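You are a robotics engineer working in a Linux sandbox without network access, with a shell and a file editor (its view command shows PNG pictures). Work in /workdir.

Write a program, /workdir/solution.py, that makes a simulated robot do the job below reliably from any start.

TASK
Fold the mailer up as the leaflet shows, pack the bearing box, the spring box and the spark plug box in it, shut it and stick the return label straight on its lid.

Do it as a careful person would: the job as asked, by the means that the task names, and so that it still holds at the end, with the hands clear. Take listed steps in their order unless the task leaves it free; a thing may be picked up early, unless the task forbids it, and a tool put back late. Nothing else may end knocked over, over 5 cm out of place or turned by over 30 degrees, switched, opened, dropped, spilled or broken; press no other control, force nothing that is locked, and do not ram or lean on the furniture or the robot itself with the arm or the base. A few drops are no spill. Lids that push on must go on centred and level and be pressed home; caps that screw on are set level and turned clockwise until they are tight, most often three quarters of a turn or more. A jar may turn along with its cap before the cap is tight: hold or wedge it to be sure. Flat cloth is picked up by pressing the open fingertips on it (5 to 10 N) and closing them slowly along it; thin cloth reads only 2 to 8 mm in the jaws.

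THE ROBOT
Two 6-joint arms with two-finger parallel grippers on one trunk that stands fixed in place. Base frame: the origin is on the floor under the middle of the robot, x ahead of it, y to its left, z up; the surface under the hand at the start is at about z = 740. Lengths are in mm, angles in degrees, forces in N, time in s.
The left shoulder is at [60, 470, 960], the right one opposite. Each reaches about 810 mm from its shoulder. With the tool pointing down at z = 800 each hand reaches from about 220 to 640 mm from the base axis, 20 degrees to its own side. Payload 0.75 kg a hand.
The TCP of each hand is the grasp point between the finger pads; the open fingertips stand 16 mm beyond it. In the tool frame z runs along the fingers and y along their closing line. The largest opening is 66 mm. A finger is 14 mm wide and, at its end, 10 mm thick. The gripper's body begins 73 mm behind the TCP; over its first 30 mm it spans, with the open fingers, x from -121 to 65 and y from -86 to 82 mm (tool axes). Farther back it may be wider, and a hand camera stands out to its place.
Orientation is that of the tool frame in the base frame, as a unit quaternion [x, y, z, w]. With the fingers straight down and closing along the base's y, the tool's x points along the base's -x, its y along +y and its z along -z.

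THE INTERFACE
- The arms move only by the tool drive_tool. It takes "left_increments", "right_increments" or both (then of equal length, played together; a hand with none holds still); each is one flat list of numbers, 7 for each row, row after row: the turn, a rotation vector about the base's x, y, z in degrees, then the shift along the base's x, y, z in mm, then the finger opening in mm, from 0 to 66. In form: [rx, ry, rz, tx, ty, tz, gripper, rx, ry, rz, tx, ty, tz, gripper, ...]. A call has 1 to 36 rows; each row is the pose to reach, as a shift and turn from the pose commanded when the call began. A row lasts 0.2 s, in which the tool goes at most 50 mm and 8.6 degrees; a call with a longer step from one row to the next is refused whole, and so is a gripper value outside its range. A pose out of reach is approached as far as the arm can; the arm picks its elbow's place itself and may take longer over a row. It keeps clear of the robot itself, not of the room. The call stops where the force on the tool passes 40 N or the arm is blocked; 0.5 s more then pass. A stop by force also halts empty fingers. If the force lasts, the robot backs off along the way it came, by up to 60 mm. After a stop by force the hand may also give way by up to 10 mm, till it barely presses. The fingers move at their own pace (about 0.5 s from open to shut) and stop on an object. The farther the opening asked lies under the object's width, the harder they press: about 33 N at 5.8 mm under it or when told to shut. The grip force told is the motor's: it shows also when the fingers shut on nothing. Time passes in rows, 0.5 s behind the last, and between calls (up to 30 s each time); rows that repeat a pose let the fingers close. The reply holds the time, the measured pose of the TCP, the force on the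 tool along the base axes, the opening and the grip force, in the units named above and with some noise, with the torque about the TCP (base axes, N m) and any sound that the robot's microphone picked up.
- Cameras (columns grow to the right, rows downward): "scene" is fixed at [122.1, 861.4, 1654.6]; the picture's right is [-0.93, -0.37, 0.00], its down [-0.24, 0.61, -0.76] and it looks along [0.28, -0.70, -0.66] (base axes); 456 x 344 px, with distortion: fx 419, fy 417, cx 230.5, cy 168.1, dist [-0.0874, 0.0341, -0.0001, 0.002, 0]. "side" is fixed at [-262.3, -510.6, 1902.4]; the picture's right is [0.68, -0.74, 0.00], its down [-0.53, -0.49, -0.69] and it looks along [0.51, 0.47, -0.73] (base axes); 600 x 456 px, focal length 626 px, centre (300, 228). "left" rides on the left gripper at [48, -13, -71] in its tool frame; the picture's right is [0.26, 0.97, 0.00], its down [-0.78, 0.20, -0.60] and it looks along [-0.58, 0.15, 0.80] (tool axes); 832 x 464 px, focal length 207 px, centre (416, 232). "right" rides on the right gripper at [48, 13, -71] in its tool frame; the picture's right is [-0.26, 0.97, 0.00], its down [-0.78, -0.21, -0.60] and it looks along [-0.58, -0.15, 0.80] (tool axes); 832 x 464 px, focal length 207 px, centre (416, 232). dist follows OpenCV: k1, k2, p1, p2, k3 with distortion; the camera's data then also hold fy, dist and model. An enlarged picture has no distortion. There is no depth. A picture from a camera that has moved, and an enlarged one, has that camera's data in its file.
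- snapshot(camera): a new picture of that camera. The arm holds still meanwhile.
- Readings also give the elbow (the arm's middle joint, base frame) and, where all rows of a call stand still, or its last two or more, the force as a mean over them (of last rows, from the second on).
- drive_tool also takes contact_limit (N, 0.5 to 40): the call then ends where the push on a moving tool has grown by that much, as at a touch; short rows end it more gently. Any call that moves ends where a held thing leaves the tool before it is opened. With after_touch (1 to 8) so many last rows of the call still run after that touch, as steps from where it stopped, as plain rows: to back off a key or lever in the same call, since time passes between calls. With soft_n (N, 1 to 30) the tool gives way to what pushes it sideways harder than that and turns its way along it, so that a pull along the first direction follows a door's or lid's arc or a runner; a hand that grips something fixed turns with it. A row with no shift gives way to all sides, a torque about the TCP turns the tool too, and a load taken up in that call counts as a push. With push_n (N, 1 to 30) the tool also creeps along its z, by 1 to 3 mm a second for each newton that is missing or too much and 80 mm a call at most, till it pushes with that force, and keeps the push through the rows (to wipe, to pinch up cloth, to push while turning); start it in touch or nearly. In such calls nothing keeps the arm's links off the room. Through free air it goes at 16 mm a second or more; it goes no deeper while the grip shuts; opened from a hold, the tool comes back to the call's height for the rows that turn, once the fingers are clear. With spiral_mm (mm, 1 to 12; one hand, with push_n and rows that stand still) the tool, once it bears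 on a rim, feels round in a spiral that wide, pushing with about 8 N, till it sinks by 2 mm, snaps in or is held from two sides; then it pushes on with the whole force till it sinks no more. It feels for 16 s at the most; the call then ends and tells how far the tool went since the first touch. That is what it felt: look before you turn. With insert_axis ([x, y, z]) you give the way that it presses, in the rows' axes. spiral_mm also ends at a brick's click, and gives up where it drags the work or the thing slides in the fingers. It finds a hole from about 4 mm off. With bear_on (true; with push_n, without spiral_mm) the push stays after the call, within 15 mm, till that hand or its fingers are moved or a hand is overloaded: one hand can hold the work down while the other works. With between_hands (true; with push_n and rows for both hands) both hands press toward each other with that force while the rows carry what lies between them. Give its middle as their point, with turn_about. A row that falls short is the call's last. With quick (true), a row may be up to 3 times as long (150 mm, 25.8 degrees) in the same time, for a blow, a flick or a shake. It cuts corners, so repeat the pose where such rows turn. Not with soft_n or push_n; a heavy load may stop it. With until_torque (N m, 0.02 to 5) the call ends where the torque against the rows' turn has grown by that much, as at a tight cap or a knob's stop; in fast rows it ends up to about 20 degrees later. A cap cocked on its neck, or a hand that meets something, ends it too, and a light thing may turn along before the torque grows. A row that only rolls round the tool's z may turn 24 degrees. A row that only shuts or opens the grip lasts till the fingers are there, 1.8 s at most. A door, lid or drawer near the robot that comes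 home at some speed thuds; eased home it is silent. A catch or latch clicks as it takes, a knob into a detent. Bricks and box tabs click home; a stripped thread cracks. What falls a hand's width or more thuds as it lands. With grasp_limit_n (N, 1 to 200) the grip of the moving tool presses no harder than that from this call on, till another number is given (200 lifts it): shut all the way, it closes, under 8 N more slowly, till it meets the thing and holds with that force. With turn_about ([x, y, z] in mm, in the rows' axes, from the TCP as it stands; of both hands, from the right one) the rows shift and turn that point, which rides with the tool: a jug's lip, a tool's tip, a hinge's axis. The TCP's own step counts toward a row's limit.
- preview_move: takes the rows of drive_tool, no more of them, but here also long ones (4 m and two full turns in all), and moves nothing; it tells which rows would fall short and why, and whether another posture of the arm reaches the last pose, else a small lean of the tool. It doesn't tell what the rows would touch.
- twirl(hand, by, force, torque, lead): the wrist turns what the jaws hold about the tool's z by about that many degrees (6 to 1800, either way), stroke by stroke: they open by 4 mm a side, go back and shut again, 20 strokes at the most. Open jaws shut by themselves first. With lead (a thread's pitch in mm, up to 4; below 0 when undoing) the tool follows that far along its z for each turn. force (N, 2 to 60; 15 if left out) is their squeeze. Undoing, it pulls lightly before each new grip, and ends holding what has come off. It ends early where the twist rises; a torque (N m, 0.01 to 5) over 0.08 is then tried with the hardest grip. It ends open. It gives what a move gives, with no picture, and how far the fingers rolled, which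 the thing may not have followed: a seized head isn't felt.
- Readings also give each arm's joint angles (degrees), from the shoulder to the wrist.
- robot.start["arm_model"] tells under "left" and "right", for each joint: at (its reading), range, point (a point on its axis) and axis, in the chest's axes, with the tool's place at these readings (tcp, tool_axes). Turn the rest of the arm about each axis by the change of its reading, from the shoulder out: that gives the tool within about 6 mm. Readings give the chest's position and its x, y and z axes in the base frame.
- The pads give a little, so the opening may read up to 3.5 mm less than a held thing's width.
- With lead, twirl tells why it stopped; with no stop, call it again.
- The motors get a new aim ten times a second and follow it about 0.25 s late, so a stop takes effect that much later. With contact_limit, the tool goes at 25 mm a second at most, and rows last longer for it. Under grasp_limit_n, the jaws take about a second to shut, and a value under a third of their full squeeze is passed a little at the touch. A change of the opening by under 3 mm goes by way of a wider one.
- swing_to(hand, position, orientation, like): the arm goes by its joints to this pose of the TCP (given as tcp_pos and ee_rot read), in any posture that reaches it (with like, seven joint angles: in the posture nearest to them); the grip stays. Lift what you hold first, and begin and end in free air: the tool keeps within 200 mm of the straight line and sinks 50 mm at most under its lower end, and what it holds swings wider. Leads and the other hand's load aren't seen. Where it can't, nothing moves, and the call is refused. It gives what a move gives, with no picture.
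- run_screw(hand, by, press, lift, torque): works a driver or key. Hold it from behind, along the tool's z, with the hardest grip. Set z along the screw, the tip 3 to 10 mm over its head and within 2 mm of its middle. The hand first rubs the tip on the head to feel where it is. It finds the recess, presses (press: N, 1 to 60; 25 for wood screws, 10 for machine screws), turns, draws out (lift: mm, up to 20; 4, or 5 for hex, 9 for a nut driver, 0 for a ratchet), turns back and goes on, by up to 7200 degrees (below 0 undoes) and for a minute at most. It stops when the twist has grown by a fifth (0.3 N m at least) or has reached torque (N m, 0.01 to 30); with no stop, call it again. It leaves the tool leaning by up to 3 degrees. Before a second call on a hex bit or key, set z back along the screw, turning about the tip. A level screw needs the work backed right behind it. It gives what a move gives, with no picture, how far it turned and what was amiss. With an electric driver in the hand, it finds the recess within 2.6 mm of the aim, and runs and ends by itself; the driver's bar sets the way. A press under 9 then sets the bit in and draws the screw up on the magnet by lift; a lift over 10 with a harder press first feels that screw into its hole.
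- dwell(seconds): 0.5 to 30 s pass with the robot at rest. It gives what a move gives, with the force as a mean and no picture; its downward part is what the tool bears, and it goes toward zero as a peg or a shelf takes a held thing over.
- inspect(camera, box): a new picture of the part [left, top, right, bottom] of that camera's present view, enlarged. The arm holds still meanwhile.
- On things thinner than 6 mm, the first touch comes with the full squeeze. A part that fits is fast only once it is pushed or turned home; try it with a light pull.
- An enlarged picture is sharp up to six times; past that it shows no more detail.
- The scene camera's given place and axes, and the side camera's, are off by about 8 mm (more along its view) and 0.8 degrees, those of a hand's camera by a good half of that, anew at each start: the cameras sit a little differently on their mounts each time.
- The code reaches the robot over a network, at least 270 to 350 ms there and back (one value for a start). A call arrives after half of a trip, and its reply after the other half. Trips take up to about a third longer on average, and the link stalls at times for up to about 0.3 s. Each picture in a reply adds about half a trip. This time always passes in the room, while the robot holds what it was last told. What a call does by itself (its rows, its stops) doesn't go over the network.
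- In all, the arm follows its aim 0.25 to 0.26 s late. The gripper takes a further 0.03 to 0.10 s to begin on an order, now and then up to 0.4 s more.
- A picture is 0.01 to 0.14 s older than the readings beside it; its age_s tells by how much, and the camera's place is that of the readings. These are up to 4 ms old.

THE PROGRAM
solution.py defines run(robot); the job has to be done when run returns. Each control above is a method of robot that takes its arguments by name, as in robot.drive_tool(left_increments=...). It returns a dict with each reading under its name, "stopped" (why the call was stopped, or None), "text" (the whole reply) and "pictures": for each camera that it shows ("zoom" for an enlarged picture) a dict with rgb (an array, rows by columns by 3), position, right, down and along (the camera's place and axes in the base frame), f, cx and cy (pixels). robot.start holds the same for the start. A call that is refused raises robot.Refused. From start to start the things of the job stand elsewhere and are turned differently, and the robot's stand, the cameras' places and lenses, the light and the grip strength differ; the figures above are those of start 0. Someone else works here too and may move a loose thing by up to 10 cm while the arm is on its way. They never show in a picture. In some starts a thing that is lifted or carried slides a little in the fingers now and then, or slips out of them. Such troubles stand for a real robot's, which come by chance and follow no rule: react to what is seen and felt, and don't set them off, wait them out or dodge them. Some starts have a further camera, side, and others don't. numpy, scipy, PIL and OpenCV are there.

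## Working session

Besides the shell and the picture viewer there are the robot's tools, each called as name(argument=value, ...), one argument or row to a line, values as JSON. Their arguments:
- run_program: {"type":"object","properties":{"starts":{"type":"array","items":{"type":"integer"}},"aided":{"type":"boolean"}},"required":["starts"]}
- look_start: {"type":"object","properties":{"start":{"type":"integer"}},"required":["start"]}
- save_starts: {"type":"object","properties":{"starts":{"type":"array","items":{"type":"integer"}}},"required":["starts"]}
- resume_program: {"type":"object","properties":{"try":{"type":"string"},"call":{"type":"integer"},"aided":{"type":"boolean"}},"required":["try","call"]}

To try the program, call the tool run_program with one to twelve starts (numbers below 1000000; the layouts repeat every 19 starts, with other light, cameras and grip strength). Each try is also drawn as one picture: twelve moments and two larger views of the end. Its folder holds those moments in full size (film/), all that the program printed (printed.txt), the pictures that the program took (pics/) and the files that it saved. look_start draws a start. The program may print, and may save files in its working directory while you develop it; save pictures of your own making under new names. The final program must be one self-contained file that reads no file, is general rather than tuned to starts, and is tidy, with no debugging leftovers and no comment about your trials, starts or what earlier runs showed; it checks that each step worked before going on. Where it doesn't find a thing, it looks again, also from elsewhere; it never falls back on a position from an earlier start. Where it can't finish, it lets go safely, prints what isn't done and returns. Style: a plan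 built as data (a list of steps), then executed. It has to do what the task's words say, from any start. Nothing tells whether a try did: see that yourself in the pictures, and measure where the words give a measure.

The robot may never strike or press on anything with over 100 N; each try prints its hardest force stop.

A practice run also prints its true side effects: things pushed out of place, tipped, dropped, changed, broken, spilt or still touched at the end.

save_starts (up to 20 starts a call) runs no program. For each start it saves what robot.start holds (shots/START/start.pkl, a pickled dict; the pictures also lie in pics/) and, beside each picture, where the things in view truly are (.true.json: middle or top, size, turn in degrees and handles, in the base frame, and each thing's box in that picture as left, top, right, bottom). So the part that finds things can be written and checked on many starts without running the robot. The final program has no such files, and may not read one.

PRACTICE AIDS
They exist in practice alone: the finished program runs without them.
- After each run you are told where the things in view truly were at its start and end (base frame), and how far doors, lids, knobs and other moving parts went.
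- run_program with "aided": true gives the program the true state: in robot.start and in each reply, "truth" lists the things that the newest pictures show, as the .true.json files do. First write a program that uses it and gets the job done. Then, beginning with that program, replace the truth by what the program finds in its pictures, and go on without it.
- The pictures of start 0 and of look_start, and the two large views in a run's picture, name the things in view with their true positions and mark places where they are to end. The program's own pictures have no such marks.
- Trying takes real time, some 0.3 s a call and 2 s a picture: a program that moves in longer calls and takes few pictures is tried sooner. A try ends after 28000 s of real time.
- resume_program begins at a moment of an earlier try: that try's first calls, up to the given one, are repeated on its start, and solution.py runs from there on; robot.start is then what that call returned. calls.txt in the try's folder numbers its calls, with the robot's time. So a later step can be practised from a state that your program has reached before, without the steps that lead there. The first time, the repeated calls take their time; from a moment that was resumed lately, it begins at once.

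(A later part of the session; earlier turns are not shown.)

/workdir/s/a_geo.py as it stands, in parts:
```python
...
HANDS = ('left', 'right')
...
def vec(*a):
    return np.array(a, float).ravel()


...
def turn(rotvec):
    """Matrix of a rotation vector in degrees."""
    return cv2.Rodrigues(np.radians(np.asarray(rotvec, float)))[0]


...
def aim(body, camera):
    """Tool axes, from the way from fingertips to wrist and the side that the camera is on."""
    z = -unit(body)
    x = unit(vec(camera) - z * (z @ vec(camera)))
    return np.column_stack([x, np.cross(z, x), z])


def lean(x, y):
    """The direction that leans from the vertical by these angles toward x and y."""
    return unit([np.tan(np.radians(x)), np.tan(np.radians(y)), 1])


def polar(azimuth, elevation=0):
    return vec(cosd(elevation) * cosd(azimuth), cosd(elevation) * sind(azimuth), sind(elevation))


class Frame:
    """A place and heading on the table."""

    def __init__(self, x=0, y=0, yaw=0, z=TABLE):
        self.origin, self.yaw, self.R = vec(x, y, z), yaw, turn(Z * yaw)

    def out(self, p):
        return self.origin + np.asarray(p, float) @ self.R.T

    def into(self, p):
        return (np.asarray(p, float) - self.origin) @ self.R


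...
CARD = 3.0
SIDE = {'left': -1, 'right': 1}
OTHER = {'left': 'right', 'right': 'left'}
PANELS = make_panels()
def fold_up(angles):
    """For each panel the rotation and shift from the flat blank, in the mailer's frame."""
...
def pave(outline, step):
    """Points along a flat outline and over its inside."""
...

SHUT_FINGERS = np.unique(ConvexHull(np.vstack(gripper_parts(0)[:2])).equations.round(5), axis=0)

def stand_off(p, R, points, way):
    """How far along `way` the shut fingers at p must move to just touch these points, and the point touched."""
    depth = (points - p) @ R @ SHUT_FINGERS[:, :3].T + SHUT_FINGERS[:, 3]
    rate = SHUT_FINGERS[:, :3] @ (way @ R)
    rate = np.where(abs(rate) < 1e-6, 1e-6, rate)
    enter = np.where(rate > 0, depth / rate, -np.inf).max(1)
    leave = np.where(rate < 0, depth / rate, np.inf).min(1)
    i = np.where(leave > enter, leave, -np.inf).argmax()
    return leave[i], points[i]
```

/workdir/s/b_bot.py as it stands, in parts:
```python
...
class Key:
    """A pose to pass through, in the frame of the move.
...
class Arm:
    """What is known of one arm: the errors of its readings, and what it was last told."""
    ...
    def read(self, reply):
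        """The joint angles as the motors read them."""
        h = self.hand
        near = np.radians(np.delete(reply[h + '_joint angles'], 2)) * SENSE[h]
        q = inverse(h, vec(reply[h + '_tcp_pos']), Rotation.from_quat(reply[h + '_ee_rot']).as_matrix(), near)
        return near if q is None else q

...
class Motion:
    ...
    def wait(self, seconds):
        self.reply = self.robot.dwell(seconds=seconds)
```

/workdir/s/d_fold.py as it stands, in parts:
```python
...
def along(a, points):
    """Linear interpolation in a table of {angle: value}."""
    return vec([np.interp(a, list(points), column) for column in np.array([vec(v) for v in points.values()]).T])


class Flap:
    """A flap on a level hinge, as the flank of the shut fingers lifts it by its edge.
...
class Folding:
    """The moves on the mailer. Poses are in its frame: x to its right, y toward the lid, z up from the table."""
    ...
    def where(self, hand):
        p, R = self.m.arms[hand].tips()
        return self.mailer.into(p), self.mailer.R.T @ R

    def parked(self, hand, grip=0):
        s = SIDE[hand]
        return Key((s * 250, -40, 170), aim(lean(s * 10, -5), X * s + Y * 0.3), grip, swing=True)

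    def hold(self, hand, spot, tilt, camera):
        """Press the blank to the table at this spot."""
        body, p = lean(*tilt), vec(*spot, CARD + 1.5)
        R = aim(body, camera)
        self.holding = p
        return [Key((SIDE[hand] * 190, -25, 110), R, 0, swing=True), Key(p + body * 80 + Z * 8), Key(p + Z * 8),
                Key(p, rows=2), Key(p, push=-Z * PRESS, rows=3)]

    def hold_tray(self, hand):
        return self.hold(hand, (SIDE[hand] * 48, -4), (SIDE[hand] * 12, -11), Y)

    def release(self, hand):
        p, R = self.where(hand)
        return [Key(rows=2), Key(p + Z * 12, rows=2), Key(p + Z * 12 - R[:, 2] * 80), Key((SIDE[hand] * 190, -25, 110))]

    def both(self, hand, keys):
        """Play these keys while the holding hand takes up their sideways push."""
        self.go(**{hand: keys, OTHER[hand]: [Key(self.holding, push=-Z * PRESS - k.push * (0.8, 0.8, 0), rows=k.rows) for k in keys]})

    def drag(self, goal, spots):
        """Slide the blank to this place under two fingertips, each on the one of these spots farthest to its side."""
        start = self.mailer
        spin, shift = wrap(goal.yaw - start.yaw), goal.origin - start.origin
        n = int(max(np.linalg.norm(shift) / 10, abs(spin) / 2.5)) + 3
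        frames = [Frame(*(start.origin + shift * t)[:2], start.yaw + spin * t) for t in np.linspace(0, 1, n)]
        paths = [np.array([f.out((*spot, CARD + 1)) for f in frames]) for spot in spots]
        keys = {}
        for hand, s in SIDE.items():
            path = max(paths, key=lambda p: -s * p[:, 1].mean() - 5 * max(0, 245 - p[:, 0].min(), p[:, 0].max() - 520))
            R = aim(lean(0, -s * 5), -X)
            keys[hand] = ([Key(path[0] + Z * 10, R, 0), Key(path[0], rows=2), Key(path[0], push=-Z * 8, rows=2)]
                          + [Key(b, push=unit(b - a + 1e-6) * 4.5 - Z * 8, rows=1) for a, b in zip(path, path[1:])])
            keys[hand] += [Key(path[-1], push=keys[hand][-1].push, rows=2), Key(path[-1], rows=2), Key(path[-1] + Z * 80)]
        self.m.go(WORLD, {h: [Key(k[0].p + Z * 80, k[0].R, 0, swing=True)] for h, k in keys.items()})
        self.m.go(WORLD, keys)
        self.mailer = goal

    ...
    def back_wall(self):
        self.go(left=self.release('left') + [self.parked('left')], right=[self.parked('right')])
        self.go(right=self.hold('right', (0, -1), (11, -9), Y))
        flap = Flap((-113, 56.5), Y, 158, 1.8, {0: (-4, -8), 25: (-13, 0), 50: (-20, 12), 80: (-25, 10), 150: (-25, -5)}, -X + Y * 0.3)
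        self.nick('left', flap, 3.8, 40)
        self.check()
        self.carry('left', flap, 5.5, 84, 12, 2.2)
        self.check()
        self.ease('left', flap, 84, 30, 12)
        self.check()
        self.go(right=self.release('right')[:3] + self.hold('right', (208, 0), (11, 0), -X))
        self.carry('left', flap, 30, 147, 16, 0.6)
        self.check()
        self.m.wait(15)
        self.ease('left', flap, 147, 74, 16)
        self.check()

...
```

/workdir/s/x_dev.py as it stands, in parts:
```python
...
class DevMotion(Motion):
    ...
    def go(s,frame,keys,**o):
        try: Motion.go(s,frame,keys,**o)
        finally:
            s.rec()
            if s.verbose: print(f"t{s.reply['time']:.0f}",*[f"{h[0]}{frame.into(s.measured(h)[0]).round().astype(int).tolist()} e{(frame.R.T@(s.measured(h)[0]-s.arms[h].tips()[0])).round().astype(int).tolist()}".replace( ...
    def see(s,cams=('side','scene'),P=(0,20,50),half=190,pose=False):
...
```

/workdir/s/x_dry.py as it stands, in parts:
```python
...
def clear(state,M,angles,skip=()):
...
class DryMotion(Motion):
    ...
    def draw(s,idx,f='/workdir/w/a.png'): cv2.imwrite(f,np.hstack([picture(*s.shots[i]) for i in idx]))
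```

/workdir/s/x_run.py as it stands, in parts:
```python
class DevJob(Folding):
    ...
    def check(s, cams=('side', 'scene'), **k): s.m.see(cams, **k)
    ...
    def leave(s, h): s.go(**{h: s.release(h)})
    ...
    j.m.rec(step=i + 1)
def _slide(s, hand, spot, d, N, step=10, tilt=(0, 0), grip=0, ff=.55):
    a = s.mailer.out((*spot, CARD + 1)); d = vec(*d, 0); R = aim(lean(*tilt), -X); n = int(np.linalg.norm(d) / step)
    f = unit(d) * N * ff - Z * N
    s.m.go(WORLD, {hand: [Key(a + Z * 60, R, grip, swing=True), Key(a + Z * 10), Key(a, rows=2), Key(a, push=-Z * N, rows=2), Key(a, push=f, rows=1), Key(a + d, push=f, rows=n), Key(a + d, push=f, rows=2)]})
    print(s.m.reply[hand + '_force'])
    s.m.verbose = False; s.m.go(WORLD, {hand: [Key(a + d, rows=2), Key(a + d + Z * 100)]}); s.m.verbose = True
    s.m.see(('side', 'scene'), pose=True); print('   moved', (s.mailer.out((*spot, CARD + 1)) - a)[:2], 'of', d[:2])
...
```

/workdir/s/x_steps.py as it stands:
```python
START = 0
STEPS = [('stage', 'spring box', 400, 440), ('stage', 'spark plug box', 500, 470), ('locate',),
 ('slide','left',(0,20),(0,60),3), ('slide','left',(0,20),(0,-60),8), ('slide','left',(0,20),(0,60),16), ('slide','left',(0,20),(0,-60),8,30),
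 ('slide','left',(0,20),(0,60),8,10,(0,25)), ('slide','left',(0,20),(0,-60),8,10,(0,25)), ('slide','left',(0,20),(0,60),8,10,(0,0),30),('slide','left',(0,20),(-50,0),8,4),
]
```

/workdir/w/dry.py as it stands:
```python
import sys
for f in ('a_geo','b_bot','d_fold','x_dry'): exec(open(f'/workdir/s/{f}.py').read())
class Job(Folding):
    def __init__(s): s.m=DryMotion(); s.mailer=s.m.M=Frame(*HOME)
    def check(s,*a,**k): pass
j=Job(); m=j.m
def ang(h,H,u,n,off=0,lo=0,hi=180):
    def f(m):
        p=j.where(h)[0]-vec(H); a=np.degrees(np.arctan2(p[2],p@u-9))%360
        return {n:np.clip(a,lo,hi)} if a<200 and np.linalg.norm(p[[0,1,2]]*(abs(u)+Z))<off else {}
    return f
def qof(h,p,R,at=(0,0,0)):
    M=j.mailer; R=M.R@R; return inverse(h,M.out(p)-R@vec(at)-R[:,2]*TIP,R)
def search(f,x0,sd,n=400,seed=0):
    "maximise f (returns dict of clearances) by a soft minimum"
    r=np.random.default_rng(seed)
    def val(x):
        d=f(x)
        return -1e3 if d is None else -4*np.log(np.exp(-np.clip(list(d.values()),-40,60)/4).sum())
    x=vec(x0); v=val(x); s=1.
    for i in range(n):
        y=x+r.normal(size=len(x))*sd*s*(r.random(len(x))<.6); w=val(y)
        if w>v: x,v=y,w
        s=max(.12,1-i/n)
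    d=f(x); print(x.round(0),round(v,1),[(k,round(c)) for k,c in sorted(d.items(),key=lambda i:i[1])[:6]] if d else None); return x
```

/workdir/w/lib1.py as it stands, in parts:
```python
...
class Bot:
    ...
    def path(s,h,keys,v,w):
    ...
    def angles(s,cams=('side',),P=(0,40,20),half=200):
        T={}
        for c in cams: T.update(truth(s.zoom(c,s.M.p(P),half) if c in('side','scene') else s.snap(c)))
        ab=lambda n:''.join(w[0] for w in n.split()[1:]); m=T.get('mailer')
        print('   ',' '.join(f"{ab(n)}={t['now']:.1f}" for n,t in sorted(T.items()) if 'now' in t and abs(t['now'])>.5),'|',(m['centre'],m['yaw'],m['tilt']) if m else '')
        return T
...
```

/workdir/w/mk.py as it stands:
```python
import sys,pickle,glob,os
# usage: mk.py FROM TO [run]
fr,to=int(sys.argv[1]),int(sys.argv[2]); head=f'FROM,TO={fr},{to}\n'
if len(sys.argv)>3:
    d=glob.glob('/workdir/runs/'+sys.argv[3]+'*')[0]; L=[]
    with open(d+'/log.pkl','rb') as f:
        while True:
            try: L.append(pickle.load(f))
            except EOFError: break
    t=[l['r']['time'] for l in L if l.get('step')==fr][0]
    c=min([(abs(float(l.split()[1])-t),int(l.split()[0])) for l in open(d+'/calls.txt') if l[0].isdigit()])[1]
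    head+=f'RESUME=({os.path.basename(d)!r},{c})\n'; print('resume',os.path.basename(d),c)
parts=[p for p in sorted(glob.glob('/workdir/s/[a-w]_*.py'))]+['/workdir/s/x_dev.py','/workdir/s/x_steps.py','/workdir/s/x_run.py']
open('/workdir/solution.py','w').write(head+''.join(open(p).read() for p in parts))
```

resume_program(
  try="029_start0",
  call=10,
  aided=true,
)

```text
start 0: the program crashed; ended at 41 s after 5 calls; force stops 0; side effects: none; picture: runs/032_start0/film.png
truly, at the start (base frame, mm): mailer middle [374.0, -22.0, 741.0], turned -84.0 degrees; bearing box middle [595.0, 392.0, 749.0], turned -48.0 degrees; mailer inside top [378.0, -21.0, 743.0], turned -84.0 degrees; spring box middle [424.0, 280.0, 749.0], turned 48.0 degrees; spark plug box middle [605.0, 232.0, 751.0], turned 101.0 degrees; return label middle [554.0, -312.0, 815.0], turned -120.0 degrees; mailer front wall middle [287.0, -30.0, 741.0], turned to 0.0 degrees (shut 90.0, open 0.0); mailer right outer wall middle [388.0, -156.0, 741.0], turned to -0.0 degrees (shut 90.0, open 0.0); mailer right front ear middle [300.0, -155.0, 741.0], turned to -0.0 degrees (shut 90.0, open 0.0); mailer right wall top middle [391.0, -191.0, 741.0], turned to 0.0 degrees (shut 90.0, open 0.0); mailer back wall middle [462.0, -13.0, 741.0], turned to -0.0 degrees (shut 90.0, open 0.0); mailer right back ear middle [473.0, -138.0, 741.0], turned to 0.0 degrees (shut 90.0, open 0.0); mailer right inner wall middle [394.0, -225.0, 741.0], turned to 0.0 degrees (shut 90.0, open 0.0); mailer left front ear middle [276.0, 94.0, 741.0], turned to -0.0 degrees (shut 90.0, open 0.0); mailer left outer wall middle [361.0, 113.0, 741.0], turned to -0.0 degrees (shut 90.0, open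 0.0); mailer left back ear middle [448.0, 111.0, 741.0], turned to 0.0 degrees (shut 90.0, open 0.0)
truly, at the end (base frame, mm): mailer middle [374.0, -22.0, 741.0], turned -84.0 degrees; bearing box middle [595.0, 392.0, 749.0], turned -48.0 degrees; mailer inside top [378.0, -21.0, 743.0], turned -84.0 degrees; spring box middle [408.0, 439.0, 749.0], turned 47.0 degrees; spark plug box middle [505.0, 467.0, 751.0], turned 101.0 degrees; return label middle [554.0, -312.0, 815.0], turned -120.0 degrees; mailer back wall middle [462.0, -13.0, 741.0], turned to -0.0 degrees (shut 90.0, open 0.0); mailer left back ear middle [448.0, 111.0, 741.0], turned to 0.0 degrees (shut 90.0, open 0.0); mailer left outer wall middle [361.0, 113.0, 741.0], turned to -0.0 degrees (shut 90.0, open 0.0); mailer lid middle [548.0, -5.0, 741.0], turned to -0.0 degrees (shut 90.0, open 0.0); mailer front wall middle [287.0, -30.0, 741.0], turned to 0.0 degrees (shut 90.0, open 0.0); mailer right back ear middle [473.0, -138.0, 741.0], turned to 0.0 degrees (shut 90.0, open 0.0); mailer left wall top middle [357.0, 147.0, 741.0], turned to 0.0 degrees (shut 90.0, open 0.0); mailer left lid wing middle [537.0, 110.0, 741.0], turned to 0.0 degrees (shut 90.0, open 0.0); mailer right outer wall middle [388.0, -156.0, 741.0], turned to -0.0 degrees (shut 90.0, open 0.0); mailer left front ear middle [276.0, 94.0, 741.0], turned to -0.0 degrees (shut 90.0, open 0.0)
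truly, parts that move: mailer front wall turns from 90 (shut) to 0 (open) degrees: 0 at the start, 0 to 0 on the way, 0 at the end; mailer right outer wall turns from 90 (shut) to 0 (open) degrees: -0 at the start, -0 to -0 on the way, -0 at the end; mailer right front ear turns from 90 (shut) to 0 (open) degrees: -0 at the start, -0 to -0 on the way, -0 at the end; mailer right wall top turns from 90 (shut) to 0 (open) degrees: 0 at the start, 0 to 0 on the way, 0 at the end; mailer back wall turns from 90 (shut) to 0 (open) degrees: -0 at the start, -0 to -0 on the way, -0 at the end; mailer right back ear turns from 90 (shut) to 0 (open) degrees: 0 at the start, 0 to 0 on the way, 0 at the end; mailer right inner wall turns from 90 (shut) to 0 (open) degrees: 0 at the start, 0 to 0 on the way, 0 at the end; mailer left front ear turns from 90 (shut) to 0 (open) degrees: -0 at the start, -0 to -0 on the way, -0 at the end
== 2 locate
     | ([374.0, -22.0, 741.0], -84.0, 0) [370.5 -21.  -84.4]
== 3 slide left (0, 20) (0, 60) 3
t40 l[415,5,808] e[24,-36,64] left hand out of reach, approached as far as the arm can: row 3 (row 3: the arm would meet the other arm; short by 11.0 mm and 1.0 degrees)
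Traceback (most recent call last):
  File "solution.py", line 637, in run
    try: getattr(j, name)(*args)
         ~~~~~~~~~~~~~~~~^^^^^^^
  File "solution.py", line 643, in _slide
    s.m.go(WORLD, {hand: [Key(a + Z * 60, R, grip, swing=True), Key(a + Z * 10), Key(a, rows=2), Key(a, push=-Z * N, rows=2), Key(a, push=f, rows=1), Key(a + d, push=f, rows=n), Key(a + d, push=f, rows=2)]})
    ~~~~~~^^^^^^^^^^^^^^^^^^^^^^^^^^^^^^^^^^^^^^^^^^^^^^^^^^^^^^^^^^^^^^^^^^^^^^^^^^^^^^^^^^^^^^^^^^^^^^^^^^^^^^^^^^^^^^^^^^^^^^^^^^^^^^^^^^^^^^^^^^^^^^^^^^^^^^^^^^^^^^^^^^^^^^^^^^^^^^^^^^^^^^^^^^^^^^^^^^^^^
  File "solution.py", line 584, in go
    try: Motion.go(s,frame,keys,**o)
         ~~~~~~~~~^^^^^^^^^^^^^^^^^^
  File "solution.py", line 385, in go
    self.settle(h)
    ~~~~~~~~~~~^^^
  File "solution.py", line 348, in settle
    self.reply = self.robot.swing_to(hand=hand, position=list(p), orientation=list(Rotation.from_matrix(R).as_quat()),
                 ~~~~~~~~~~~~~~~~~~~^^^^^^^^^^^^^^^^^^^^^^^^^^^^^^^^^^^^^^^^^^^^^^^^^^^^^^^^^^^^^^^^^^^^^^^^^^^^^^^^^^
Refused: it found no way there; nothing moved
```

```bash
cd /workdir; sed -i "s/('locate',),$/('park','right'),/" s/x_steps.py; python3 w/mk.py 2 11 029
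```

```text
resume 029_start0 10
```

resume_program(
  try="029_start0",
  call=10,
  aided=true,
)

```text
start 0: the program ran to its end; ended at 53 s after 8 calls; force stops 0; side effects: none; picture: runs/033_start0/film.png
truly, at the start (base frame, mm): mailer middle [374.0, -22.0, 741.0], turned -84.0 degrees; bearing box middle [595.0, 392.0, 749.0], turned -48.0 degrees; mailer inside top [378.0, -21.0, 743.0], turned -84.0 degrees; spring box middle [424.0, 280.0, 749.0], turned 48.0 degrees; spark plug box middle [605.0, 232.0, 751.0], turned 101.0 degrees; return label middle [554.0, -312.0, 815.0], turned -120.0 degrees; mailer front wall middle [287.0, -30.0, 741.0], turned to 0.0 degrees (shut 90.0, open 0.0); mailer right outer wall middle [388.0, -156.0, 741.0], turned to -0.0 degrees (shut 90.0, open 0.0); mailer right front ear middle [300.0, -155.0, 741.0], turned to -0.0 degrees (shut 90.0, open 0.0); mailer right wall top middle [391.0, -191.0, 741.0], turned to 0.0 degrees (shut 90.0, open 0.0); mailer back wall middle [462.0, -13.0, 741.0], turned to -0.0 degrees (shut 90.0, open 0.0); mailer right back ear middle [473.0, -138.0, 741.0], turned to 0.0 degrees (shut 90.0, open 0.0); mailer right inner wall middle [394.0, -225.0, 741.0], turned to 0.0 degrees (shut 90.0, open 0.0); mailer left front ear middle [276.0, 94.0, 741.0], turned to -0.0 degrees (shut 90.0, open 0.0); mailer left outer wall middle [361.0, 113.0, 741.0], turned to -0.0 degrees (shut 90.0, open 0.0); mailer left back ear middle [448.0, 111.0, 741.0], turned to 0.0 degrees (shut 90.0, open 0.0)
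truly, at the end (base frame, mm): mailer middle [374.0, -8.0, 741.0], turned -85.0 degrees; bearing box middle [595.0, 392.0, 749.0], turned -48.0 degrees; mailer inside top [378.0, -8.0, 743.0], turned -85.0 degrees; spring box middle [408.0, 439.0, 749.0], turned 47.0 degrees; spark plug box middle [505.0, 467.0, 751.0], turned 101.0 degrees; return label middle [554.0, -312.0, 815.0], turned -120.0 degrees; mailer back wall middle [462.0, 0.0, 741.0], turned to -0.0 degrees (shut 90.0, open 0.0); mailer left outer wall middle [363.0, 127.0, 742.0], turned to 0.0 degrees (shut 90.0, open 0.0); mailer left back ear middle [450.0, 124.0, 742.0], turned to 0.0 degrees (shut 90.0, open 0.0); mailer front wall middle [287.0, -15.0, 742.0], turned to 0.0 degrees (shut 90.0, open 0.0); mailer left wall top middle [360.0, 161.0, 742.0], turned to 0.0 degrees (shut 90.0, open 0.0); mailer left front ear middle [277.0, 109.0, 742.0], turned to 0.0 degrees (shut 90.0, open 0.0); mailer lid middle [548.0, 7.0, 741.0], turned to 0.0 degrees (shut 90.0, open 0.0); mailer right inner wall middle [391.0, -211.0, 742.0], turned to -0.0 degrees (shut 90.0, open 0.0); mailer left inner wall middle [357.0, 195.0, 742.0], turned to 0.0 degrees (shut 90.0, open 0.0); mailer left lid wing middle [539.0, 122.0, 742.0], turned to 0.0 degrees (shut 90.0, open 0.0)
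truly, parts that move: mailer front wall turns from 90 (shut) to 0 (open) degrees: 0 at the start, 0 to 0.1 on the way, 0 at the end; mailer right outer wall turns from 90 (shut) to 0 (open) degrees: -0 at the start, -0 to -0 on the way, -0 at the end; mailer right front ear turns from 90 (shut) to 0 (open) degrees: -0 at the start, -0 to -0 on the way, -0 at the end; mailer right wall top turns from 90 (shut) to 0 (open) degrees: 0 at the start, 0 to 0 on the way, 0 at the end; mailer back wall turns from 90 (shut) to 0 (open) degrees: -0 at the start, -0 to -0 on the way, -0 at the end; mailer right back ear turns from 90 (shut) to 0 (open) degrees: 0 at the start, 0 to 0 on the way, 0 at the end; mailer right inner wall turns from 90 (shut) to 0 (open) degrees: 0 at the start, 0 to 0 on the way, -0 at the end; mailer left front ear turns from 90 (shut) to 0 (open) degrees: -0 at the start, -0 to -0 on the way, 0 at the end
== 2 park right
t39 r[248,-40,171] e[-2,0,1]
== 3 slide left (0, 20) (0, 60) 3
t49 l[392,44,742] e[2,3,-2]
[6.7, -9.9, -2.5]
     | ([374.0, -8.0, 741.0], -85.0, 0) [370.4  -7.  -85.2]
   moved [ 0.2 13.6] of [ 0. 60.]
== 4 slide left (0, 20) (0, -60) 8
t51 l[390,41,844] e[0,0,0] 2.71 times; it has an f, cx and cy of its own
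FAILED the left hand cannot go straight to [390. -65. 744.]
     | ([374.0, -8.0, 741.0], -85.0, 0)
```

```bash
cd /workdir; cat > s/x_steps.py <<'E'
START = 0
P=(-135,30)
STEPS = [('stage', 'spring box', 400, 440), ('stage', 'spark plug box', 500, 470), ('park','right'),
 ('slide','left',P,(0,60),3), ('slide','left',P,(0,60),8), ('slide','left',P,(0,-60),16), ('slide','left',P,(0,60),8,30),
 ('slide','left',P,(0,-60),8,10,(0,25)), ('slide','left',P,(0,60),8,10,(0,25)), ('slide','left',P,(0,-60),8,10,(0,0),30),('slide','left',P,(0,60),8,4),('slide','left',P,(0,-60),25,4),
]
E
sed -i "s/and 'joints allow' not in l/and 'joints allow' not in l and 'of its own' not in l/" s/x_dev.py
python3 w/mk.py 2 12 029
```

```text
resume 029_start0 10
```

resume_program(
  try="029_start0",
  call=10,
  aided=true,
)

```text
start 0: the program ran to its end; ended at 120 s after 38 calls; force stops 0; side effects: none; picture: runs/034_start0/film.png
truly, at the start (base frame, mm): mailer middle [374.0, -22.0, 741.0], turned -84.0 degrees; bearing box middle [595.0, 392.0, 749.0], turned -48.0 degrees; mailer inside top [378.0, -21.0, 743.0], turned -84.0 degrees; spring box middle [424.0, 280.0, 749.0], turned 48.0 degrees; spark plug box middle [605.0, 232.0, 751.0], turned 101.0 degrees; return label middle [554.0, -312.0, 815.0], turned -120.0 degrees; mailer front wall middle [287.0, -30.0, 741.0], turned to 0.0 degrees (shut 90.0, open 0.0); mailer right outer wall middle [388.0, -156.0, 741.0], turned to -0.0 degrees (shut 90.0, open 0.0); mailer right front ear middle [300.0, -155.0, 741.0], turned to -0.0 degrees (shut 90.0, open 0.0); mailer right wall top middle [391.0, -191.0, 741.0], turned to 0.0 degrees (shut 90.0, open 0.0); mailer back wall middle [462.0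, -13.0, 741.0], turned to -0.0 degrees (shut 90.0, open 0.0); mailer right back ear middle [473.0, -138.0, 741.0], turned to 0.0 degrees (shut 90.0, open 0.0); mailer right inner wall middle [394.0, -225.0, 741.0], turned to 0.0 degrees (shut 90.0, open 0.0); mailer left front ear middle [276.0, 94.0, 741.0], turned to -0.0 degrees (shut 90.0, open 0.0); mailer left outer wall middle [361.0, 113.0, 741.0], turned to -0.0 degrees (shut 90.0, open 0.0); mailer left back ear middle [448.0, 111.0, 741.0], turned to 0.0 degrees (shut 90.0, open 0.0)
truly, at the end (base frame, mm): mailer middle [377.0, -9.0, 742.0], turned -88.0 degrees; bearing box middle [595.0, 392.0, 749.0], turned -48.0 degrees; mailer inside top [381.0, -9.0, 743.0], turned -88.0 degrees; spring box middle [408.0, 439.0, 749.0], turned 47.0 degrees; spark plug box middle [505.0, 467.0, 751.0], turned 101.0 degrees; return label middle [554.0, -312.0, 815.0], turned -120.0 degrees; mailer left outer wall middle [372.0, 125.0, 741.0], turned to -0.0 degrees (shut 90.0, open 0.0); mailer left wall top middle [371.0, 160.0, 742.0], turned to 1.2 degrees (shut 90.0, open 0.0); mailer left back ear middle [459.0, 118.0, 742.0], turned to 0.2 degrees (shut 90.0, open 0.0); mailer left inner wall middle [370.0, 195.0, 742.0], turned to -0.0 degrees (shut 90.0, open 0.0); mailer left front ear middle [286.0, 113.0, 742.0], turned to 0.2 degrees (shut 90.0, open 0.0); mailer left lid wing middle [548.0, 112.0, 742.0], turned to 0.1 degrees (shut 90.0, open 0.0); mailer back wall middle [465.0, -7.0, 742.0], turned to 0.0 degrees (shut 90.0, open 0.0); mailer right inner wall middle [384.0, -213.0, 742.0], turned to 0.0 degrees (shut 90.0, open 0.0); mailer right wall top middle [383.0, -179.0, 742.0], turned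 to 0.0 degrees (shut 90.0, open 0.0); mailer front wall middle [289.0, -12.0, 742.0], turned to 0.3 degrees (shut 90.0, open 0.0)
truly, parts that move: mailer front wall turns from 90 (shut) to 0 (open) degrees: 0 at the start, 0 to 0.3 on the way, 0.3 at the end; mailer right outer wall turns from 90 (shut) to 0 (open) degrees: -0 at the start, -0 to -0 on the way, 0 at the end; mailer right front ear turns from 90 (shut) to 0 (open) degrees: -0 at the start, -0 to -0 on the way, -0 at the end; mailer right wall top turns from 90 (shut) to 0 (open) degrees: 0 at the start, 0 to 0 on the way, 0 at the end; mailer back wall turns from 90 (shut) to 0 (open) degrees: -0 at the start, -0 to -0 on the way, 0 at the end; mailer right back ear turns from 90 (shut) to 0 (open) degrees: 0 at the start, 0 to 0 on the way, 0 at the end; mailer right inner wall turns from 90 (shut) to 0 (open) degrees: 0 at the start, 0 to 0 on the way, 0 at the end; mailer left front ear turns from 90 (shut) to 0 (open) degrees: -0 at the start, -0 to 0.2 on the way, 0.2 at the end
== 2 park right
t39 r[249,-40,170] e[-1,0,0]
== 3 slide left (-135, 30) (0, 60) 3
t49 l[387,177,742] e[1,1,-2]
[5.0, -6.0, -2.6]
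     | ([372.0, -5.0, 742.0], -86.0, 0) [368.5  -4.4 -85.5]
   moved [ 1.8 16.2] of [ 0. 60.]
== 4 slide left (-135, 30) (0, 60) 8
t57 l[388,196,742] e[0,4,-2]
[4.8, -5.9, 0.7]
     | ([372.0, 43.0, 742.0], -87.0, 0) [368.   43.7 -87.4]
   moved [ 4.  47.4] of [ 0. 60.]
== 5 slide left (-135, 30) (0, -60) 16
t65 l[388,119,742] e[-4,-1,-2]
[-3.2, 9.5, 11.9]
     | ([374.0, -8.0, 742.0], -87.0, 0) [370.5  -7.1 -86.6]
   moved [  0.5 -50.5] of [  0. -60.]
== 6 slide left (-135, 30) (0, 60) 8 30
t72 l[393,194,743] e[1,5,-1]
[4.5, -5.5, -0.9]
     | ([373.0, 30.0, 742.0], -88.0, 0) [369.   30.9 -87.7]
   moved [ 1.4 37.5] of [ 0. 60.]
== 7 slide left (-135, 30) (0, -60) 8 10 (0, 25)
t80 l[394,108,745] e[1,1,1]
[-4.0, 8.3, 9.9]
     | ([374.0, -28.0, 742.0], -87.0, 0) [370.4 -27.4 -87.3]
   moved [  0.4 -58.1] of [  0. -60.]
== 8 slide left (-135, 30) (0, 60) 8 10 (0, 25)
t88 l[396,169,746] e[2,0,2]
[5.0, -5.8, 2.4]
     | ([377.0, 24.0, 742.0], -87.0, 0) [373.4  24.9 -87.5]
   moved [ 3.4 52.2] of [ 0. 60.]
== 9 slide left (-135, 30) (0, -60) 8 10 (0, 0) 30
t97 l[395,101,742] e[-2,0,-2] g30
[-4.7, 8.6, 8.4]
     | ([380.0, -3.0, 741.0], -87.0, 0) [376.5  -1.9 -86.8]
   moved [  1.6 -26.5] of [  0. -60.]
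== 10 slide left (-135, 30) (0, 60) 8 4
t107 l[400,198,742] e[1,4,-2]
[5.4, -6.3, 1.0]
     | ([378.0, 51.0, 742.0], -88.0, 0) [374.1  51.7 -88.3]
   moved [ 1.2 52.9] of [ 0. 60.]
== 11 slide left (-135, 30) (0, -60) 25 4
t116 l[396,124,742] e[-4,-3,-2]
[-4.1, 14.5, 20.7]
     | ([377.0, -9.0, 742.0], -88.0, 0) [373.2  -8.6 -88. ]
   moved [ -1.7 -60.2] of [  0. -60.]
```

```bash
cd /workdir; python3 - <<'E'
p='s/x_run.py'; t=open(p).read(); t=t[:t.index('def _slide')]; open(p,'w').write(t)
p='s/d_fold.py'; t=open(p).read()
t=t.replace("n = int(max(np.linalg.norm(shift) / 10, abs(spin) / 2.5)) + 3","n = int(np.hypot(np.linalg.norm(shift) / 7, spin / 2)) + 3")
t=t.replace("f.out((*spot, CARD + 1))","f.out((*spot, CARD + 3.5))")
t=t.replace("R = aim(lean(0, -s * 5), -X)","R = aim(lean(3, -s * 22), -X)")
t=t.replace("Key(path[0], push=-Z * 8, rows=2)]","Key(path[0], push=-Z * 14, rows=2)]").replace("* 4.5 - Z * 8, rows=1)","* 7.5 - Z * 14, rows=1)")
a=t.index("        self.go(right=self.release('right')[:3]"); 
t=t[:a]+'''
    def bear(self, panel, angles, spot, R, gap=0, force=2, rows=2, swing=False):
        """The shut fingers bear on the outer face of a panel, with their tips at this spot of it."""
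        Rf, tf = fold_up(angles)[panel]
        p, normal = Rf @ vec(*spot, 0) + tf, Rf[:, 2]
        off = stand_off(p, R, FACES[panel] @ Rf.T + tf, -normal)
        return Key(p - normal * (off + gap), R, 0, normal * (0 if gap else force), rows, swing=swing)

    def set_back_wall(self):
        self.go(right=self.release('right')[:3] + self.hold('right', (158, 0), (22, 0), -X))

        def key(a, bent=10, **how):
            azimuth, elevation = along(a, {30: (175, 20), 90: (172, 30), 145: (165, 48)})
            return self.bear('tuck', {'back': a, 'lid': bent}, (-62, 256), aim(polar(azimuth, elevation), -Z), force=1.3, **how)
        rest = self.angles['back']
        start, end = key(rest, 0, gap=25), key(78, 0, gap=10)
        self.go(left=[Key(start.p + (-110, 0, 40), start.R, 0, swing=True), start])
        self.both('left', [key(rest, 0)] + [key(a) for a in np.linspace(rest + 5, 143, 12)])
        self.check()
        self.m.wait(15)
        self.go(left=[key(a, 0, gap=1, rows=1) for a in np.linspace(145, 80, 9)] + [end, Key(end.p + (-110, 0, 30))])
        self.check()

    def fold_ear(self, hand, wall, angle=155):
        s, w, ear = SIDE[hand], 1 if wall == 'back' else -1, f'{hand} {wall} ear'
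        poses = {'front': {0: (-1, 47, 50), 80: (-12, 48, 3), 155: (0, 43, 21)},
                 'back': {0: (0, 42, -60), 80: (-20, 42, 6), 155: (-21, 37, -3)}}[wall]

        def key(a, **how):
            azimuth, elevation, roll = along(a, poses)
            R = aim(polar(azimuth, elevation) * (s, 1, 1), -Z) @ turn(Z * roll * s)
            return self.bear(ear, {**self.angles, ear: a}, (s * (138 - w * 4), w * 74), R, **how)
        start = key(self.angles.get(ear, 0), gap=10)
        self.go(**{hand: [Key(start.p + (s * 50, 0, 60), start.R, 0, swing=True), Key(start.p + (s * 20, 0, 10)), start]
                   + [key(a) for a in np.linspace(0, angle, 12)]})
        self.check()
        self.m.wait(15)
        end = key(80, gap=12)
        self.go(**{hand: [key(a, gap=2, rows=1) for a in np.linspace(angle, 85, 8)] + [end, Key(end.p + (s * 60, 0, 30))]})
        self.check()
'''
open(p,'w').write(t)
p='s/a_geo.py'; t=open(p).read()
t=t.replace("must move to just touch these points, and the point touched.","must move to just touch these points.")
t=t.replace("""    i = np.where(leave > enter, leave, -np.inf).argmax()
    return leave[i], points[i]""","""    return leave[leave > enter].max()""")
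t=t.replace("SHUT_FINGERS = np","FACES = {name: pave(outline, 2) - Z * CARD / 2 for name, (*_, outline) in PANELS.items()}\nSHUT_FINGERS = np")
open(p,'w').write(t)
E
cat > w/t.py <<'E'
exec(open('/workdir/w/dry.py').read())
j.angles=m.angles
# the angles follow the keys
_k=Flap.key; cur={}
def key(s,a,*x,**k):
    r=_k(s,a,*x,**k); r.a=cur['f'](a); return r
Flap.key=key
_b=Folding.bear
def bear(s,panel,angles,*x,**k):
    r=_b(s,panel,angles,*x,**k); r.a=dict(angles); return r
Folding.bear=bear
_r=Arm.route
def route(s,frame,keys):
    out=[]; q0,p0,g0=s.q,s.push,s.grip
    for k in keys:
        rows=_r(s,frame,[k]); s.q,s.push,s.grip=rows[-1]; out+=rows
        if hasattr(k,'a'): cur.setdefault('rows',{})[len(out)-1]=k.a
    s.q,s.push,s.grip=q0,p0,g0
    return out
Arm.route=route
_go=DryMotion.go
def go(s,frame,keys,**o):
    cur['rows']={}; cur['i']=0
    def ex(m):
        i=cur['i']; cur['i']+=1; R=cur['rows']
        return {n:np.interp(i,list(R),[v.get(n,0) for v in R.values()]) for n in R[min(R)]} if R and i>=min(R) else {}
    s.expect=ex; _go(s,frame,keys,**o)
DryMotion.go=go
def at(*a): j.mailer=m.M=Frame(*a)
E
cat > w/t2.py <<'E'
exec(open('/workdir/w/t.py').read())
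for P in ((360,50,-70),(350,55,-80)):
  at(*P); m.limit=-99
  m.angles.update(front=85,back=0,lid=0)
  j.go(left=[j.parked('left')],right=[j.parked('right')]); j.go(right=j.hold('right', (0, -1), (11, -9), Y)); m.limit=15
  m.angles.update(back=33); j.set_back_wall()
m.draw([3,4])
E
python3 w/t2.py
```

```text
#2 n60 
#3 n28 l.rail/lwing=10@27 l.rail/leaflet=15@27
#4 n26 r.cube/rwing=-16@19 l.fing/tuck=-1@2 r.fing/rback ear=4@25 r.fing/rwing=10@24 l.fing/lid=12@25 l.rail/lwing=13@0
#5 n16 r.cube/rwing=-16@3 l.fing/tuck=1@8 r.fing/rback ear=3@0 r.fing/rwing=9@0 l.fing/lid=14@0
#8 n59 
#9 n25 l.rail/leaflet=-16@24 l.rail/lwing=10@24 l.joint/limit=11@24
#10 n26 r.cube/rwing=-16@19 l.rail/leaflet=-6@0 l.fing/tuck=-1@2 r.fing/rback ear=4@25 r.fing/rwing=10@24 l.fing/lid=12@25 l.rail/lwing=13@0
#11 n16 r.cube/rwing=-16@3 l.fing/tuck=1@8 r.fing/rback ear=3@0 r.fing/rwing=9@0 l.fing/lid=14@0
```

```bash
cd /workdir; cat > w/t2.py <<'E'
exec(open('/workdir/w/t.py').read())
for a,b in ((25,0),(38,10),(60,10),(90,10),(120,10),(143,10)):
  def f(x):
    out={}
    for P in ((360,50,-68),(355,55,-80)):
      at(*P); A={'front':85,'back':a,'lid':b}
      k=j.bear('tuck',A,(-62,256),aim(polar(x[0],x[1]),-Z)@turn(Z*x[2]),gap=0)
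      q=qof('left',k.p,k.R)
      if q is None: return None
      for n,d in clear({'left':(q,0)},j.mailer,A).items():
        if n[1:]==('fing','tuck'): continue
        if n[1:] in (('fing','lid'),('fing','left wing')): d+=15
        out[n]=min(d,out.get(n,99))
    out['pref']=30-abs(x[0]-180)*.3; out['pr2']=35-abs(x[2])*.2; out['el']=45-x[1]*(1 if a<70 else .4)
    return out
  print(a,end=' '); search(f,(180,20,0),(10,6,20),120)
E
time python3 w/t2.py
```

```text
25 [187.  28.  58.] 3.8 [(('left', 'cube', 'leaflet'), 8), (('left', 'rail', 'table'), 9), (('left', 'rail', 'left wing'), 9), (('left', 'joint', 'limit'), 16), ('el', 17), (('left', 'd405', 'left wing'), 20)]
38 [173.  21.  34.] 18.7 [(('left', 'joint', 'limit'), 23), ('el', 24), (('left', 'rail', 'left wing'), 25), ('pref', 28), ('pr2', 28), (('left', 'fing', 'lid'), 35)]
60 [167.  16.  15.] 22.4 [('pref', 26), ('el', 29), (('left', 'rail', 'left wing'), 30), ('pr2', 32), (('left', 'joint', 'limit'), 33), (('left', 'cube', 'left wing'), 34)]
90 [180.  31.  -5.] 26.6 [('pref', 30), ('el', 33), ('pr2', 34), (('left', 'fing', 'lid'), 35), (('left', 'cube', 'left wing'), 37), (('left', 'fing', 'left wing'), 50)]
120 [180.  31.   1.] 26.1 [('pref', 30), ('el', 33), (('left', 'fing', 'lid'), 34), ('pr2', 35), (('left', 'cube', 'left wing'), 35), (('left', 'joint', 'limit'), 40)]
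143 [171.  47.  29.] 21.8 [('el', 26), ('pref', 27), ('pr2', 29), (('left', 'fing', 'lid'), 32), (('left', 'fing', 'platform'), 32), (('left', 'rail', 'platform'), 35)]
real	0m11.898s
user	0m11.974s
sys	0m0.100s
```

```bash
cd /workdir; python3 - <<'E'
p='s/d_fold.py'; t=open(p).read()
t=t.replace("self.hold('right', (158, 0), (22, 0), -X)","self.hold('right', (205, 0), (14, 0), -X)")
t=t.replace("""            azimuth, elevation = along(a, {30: (175, 20), 90: (172, 30), 145: (165, 48)})
            return self.bear('tuck', {'back': a, 'lid': bent}, (-62, 256), aim(polar(azimuth, elevation), -Z), force=1.3, **how)""",
"""            R = slant(*along(a, {30: (178, 24, 32), 90: (178, 30, 10), 145: (171, 47, 15)}))
            return self.bear('tuck', {'back': a, 'lid': bent}, (-62, 256), R, force=1.3, **how)""")
t=t.replace("""            azimuth, elevation, roll = along(a, poses)
            R = aim(polar(azimuth, elevation) * (s, 1, 1), -Z) @ turn(Z * roll * s)
            return self.bear(ear, {**self.angles, ear: a}, (s * (138 - w * 4), w * 74), R, **how)""",
"""            return self.bear(ear, {**self.angles, ear: a}, (s * (138 - w * 4), w * 74), slant(*along(a, poses), s), **how)""")
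open(p,'w').write(t)
p='s/a_geo.py'; t=open(p).read()
t=t.replace("class Frame:",'''def slant(azimuth, elevation, roll, side=1):
    """Tool axes with the wrist that way from the fingertips and the camera below, or their mirror image."""
    return aim(polar(azimuth, elevation) * (side, 1, 1), -Z) @ turn(Z * roll * side)


class Frame:''')
open(p,'w').write(t)
E
cat > w/t2.py <<'E'
exec(open('/workdir/w/t.py').read())
for P in ((360,50,-68),(355,55,-80)):
  at(*P); m.limit=-99
  m.angles.update(front=85,back=0,lid=0)
  j.go(left=[j.parked('left')],right=[j.parked('right')]); j.go(right=j.hold('right', (0, -1), (11, -9), Y)); m.limit=15
  m.angles.update(back=33); j.set_back_wall()
m.angles.update(back=85,lid=3)
for P in ((370,30,-90),(360,0,-90),(360,50,-70)):
  print(P); at(*P)
  for h in HANDS:
    m.angles.update({f'{a} {w} ear':0 for a in HANDS for w in ('front','back')})
    m.limit=-99; j.go(left=[j.parked('left')],right=[j.parked('right')]); m.limit=10
    try:
      j.go(**{OTHER[h]:j.hold_tray(OTHER[h])})
      j.fold_ear(h,'front'); j.fold_ear(h,'back')
    except Failed as e: print(e)
E
python3 w/t2.py
```

```text
#2 n62 
#3 n27 l.rail/lwing=7@26
#4 n26 l.fing/tuck=-1@10 r.cube/rwing=10@22 l.rail/lwing=12@0 l.fing/lid=14@25
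#5 n16 l.fing/tuck=1@7 r.cube/rwing=10@2
#8 n61 
#9 n28 l.rail/leaflet=-4@27 l.rail/lwing=7@27 l.cube/leaflet=10@27 l.joint/limit=14@27
#10 n26 l.fing/tuck=-1@10 l.rail/leaflet=5@0 r.cube/rwing=10@22 l.rail/lwing=12@0 l.fing/lid=14@25
#11 n16 l.fing/tuck=1@7 r.cube/rwing=10@2
(370, 30, -90)
#13 n27 
#14 n45 l.fing/lfront ear=-1@23 l.fing/front=2@44
#15 n13 l.fing/lfront ear=1@4 l.fing/front=4@0
#16 n68 l.fing/lback ear=-1@67 l.fing/lfront ear=1@65 l.rail/lwing=4@67 l.cube/louter=9@67 l.cube/ltop=9@67 l.cube/linner=9@67 l.d405/lwing=10@57
#17 n13 l.fing/lfront ear=1@1 l.fing/lback ear=1@0 l.rail/lwing=5@0 l.cube/louter=9@0 l.cube/ltop=9@0 l.d405/lwing=9@8 l.cube/linner=9@0
#19 n27 
#20 n46 r.fing/rfront ear=-1@24 r.fing/front=2@45
#21 n13 r.fing/rfront ear=2@3 r.fing/front=4@0
#22 n69 r.fing/rback ear=-1@66 r.fing/rfront ear=1@66 r.rail/rwing=4@68 r.cube/rtop=9@68 r.cube/router=9@68 r.cube/rinner=9@68 r.d405/rwing=10@58
#23 n13 r.fing/rfront ear=1@1 r.fing/rback ear=1@7 r.rail/rwing=5@0 r.cube/rtop=9@0 r.cube/router=9@0 r.d405/rwing=9@8 r.cube/rinner=9@0
(360, 0, -90)
#25 n27 
#26 n58 l.fing/lfront ear=-1@36 l.fing/front=2@57
#27 n13 l.fing/lfront ear=1@4 l.fing/front=4@0
#28 n38 l.fing/lback ear=-1@37 l.fing/lfront ear=1@35 l.rail/lwing=4@37 l.cube/louter=9@37 l.cube/ltop=9@37 l.cube/linner=9@37 l.d405/lwing=10@27
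#29 n13 l.fing/lfront ear=1@1 l.fing/lback ear=1@0 l.rail/lwing=5@0 l.cube/louter=9@0 l.cube/ltop=9@0 l.d405/lwing=9@8 l.cube/linner=9@0
#31 n27 
#32 n58 r.fing/rfront ear=-1@36 r.fing/front=2@57
#33 n13 r.fing/rfront ear=2@3 r.fing/front=4@0
#34 n38 r.fing/rback ear=-1@35 r.fing/rfront ear=1@35 r.rail/rwing=4@37 r.cube/rtop=9@37 r.cube/router=9@37 r.cube/rinner=9@37 r.d405/rwing=10@27
#35 n13 r.fing/rfront ear=1@1 r.fing/rback ear=1@7 r.rail/rwing=5@0 r.cube/rtop=9@0 r.cube/router=9@0 r.d405/rwing=9@8 r.cube/rinner=9@0
(360, 50, -70)
#37 n28 
#38 n47 l.cube/platform=-36@20 l.fing/platform=-8@20 l.wrist/platform=-7@22 l.rail/platform=-5@21 l.fing/lfront ear=-1@25 l.fing/front=2@46
#39 n13 l.rail/platform=-4@10 l.fing/lfront ear=1@4 l.fing/front=4@0 l.cube/platform=6@12
#40 n41 l.fing/lback ear=-1@40 l.fing/lfront ear=1@38 l.rail/lwing=4@40 l.rail/platform=5@1 l.cube/louter=9@40 l.cube/ltop=9@40 l.cube/linner=9@40
#41 n13 l.fing/lfront ear=1@1 l.fing/lback ear=1@0 l.rail/lwing=5@0 l.cube/louter=9@0 l.cube/ltop=9@0 l.d405/lwing=9@8 l.cube/linner=9@0
#43 n26 
#44 n40 r.fing/rfront ear=-1@18 r.fing/front=2@39
#45 n13 r.fing/rfront ear=2@3 r.fing/front=4@0
#46 n42 r.fing/rback ear=-1@39 r.fing/rfront ear=1@39 r.rail/rwing=4@41 r.joint/limit=6@19 r.cube/rtop=9@41 r.cube/router=9@41 r.cube/rinner=9@41
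#47 n13 r.fing/rfront ear=1@1 r.fing/rback ear=1@7 r.rail/rwing=5@0 r.cube/rtop=9@0 r.cube/router=9@0 r.d405/rwing=9@8 r.cube/rinner=9@0
```

```bash
cd /workdir; cat > s/x_steps.py <<'E'
START = 0
STEPS = [('stage', 'spring box', 400, 440), ('stage', 'spark plug box', 500, 470), ('move', 355, 50, -69), ('park', 'left', 'right'), ('locate',),
         ('front_wall',), ('back_wall',), ('set_back_wall',), ('leave', 'right'), ('park', 'left', 'right'), ('locate',),
         ('move', 370, 20, -90), ('park', 'left', 'right'), ('locate',),
         ('take', 'left'), ('fold_ear', 'right', 'front'), ('fold_ear', 'right', 'back'), ('leave', 'left'),
]
E
python3 w/mk.py 2 18 029
```

```text
resume 029_start0 10
```

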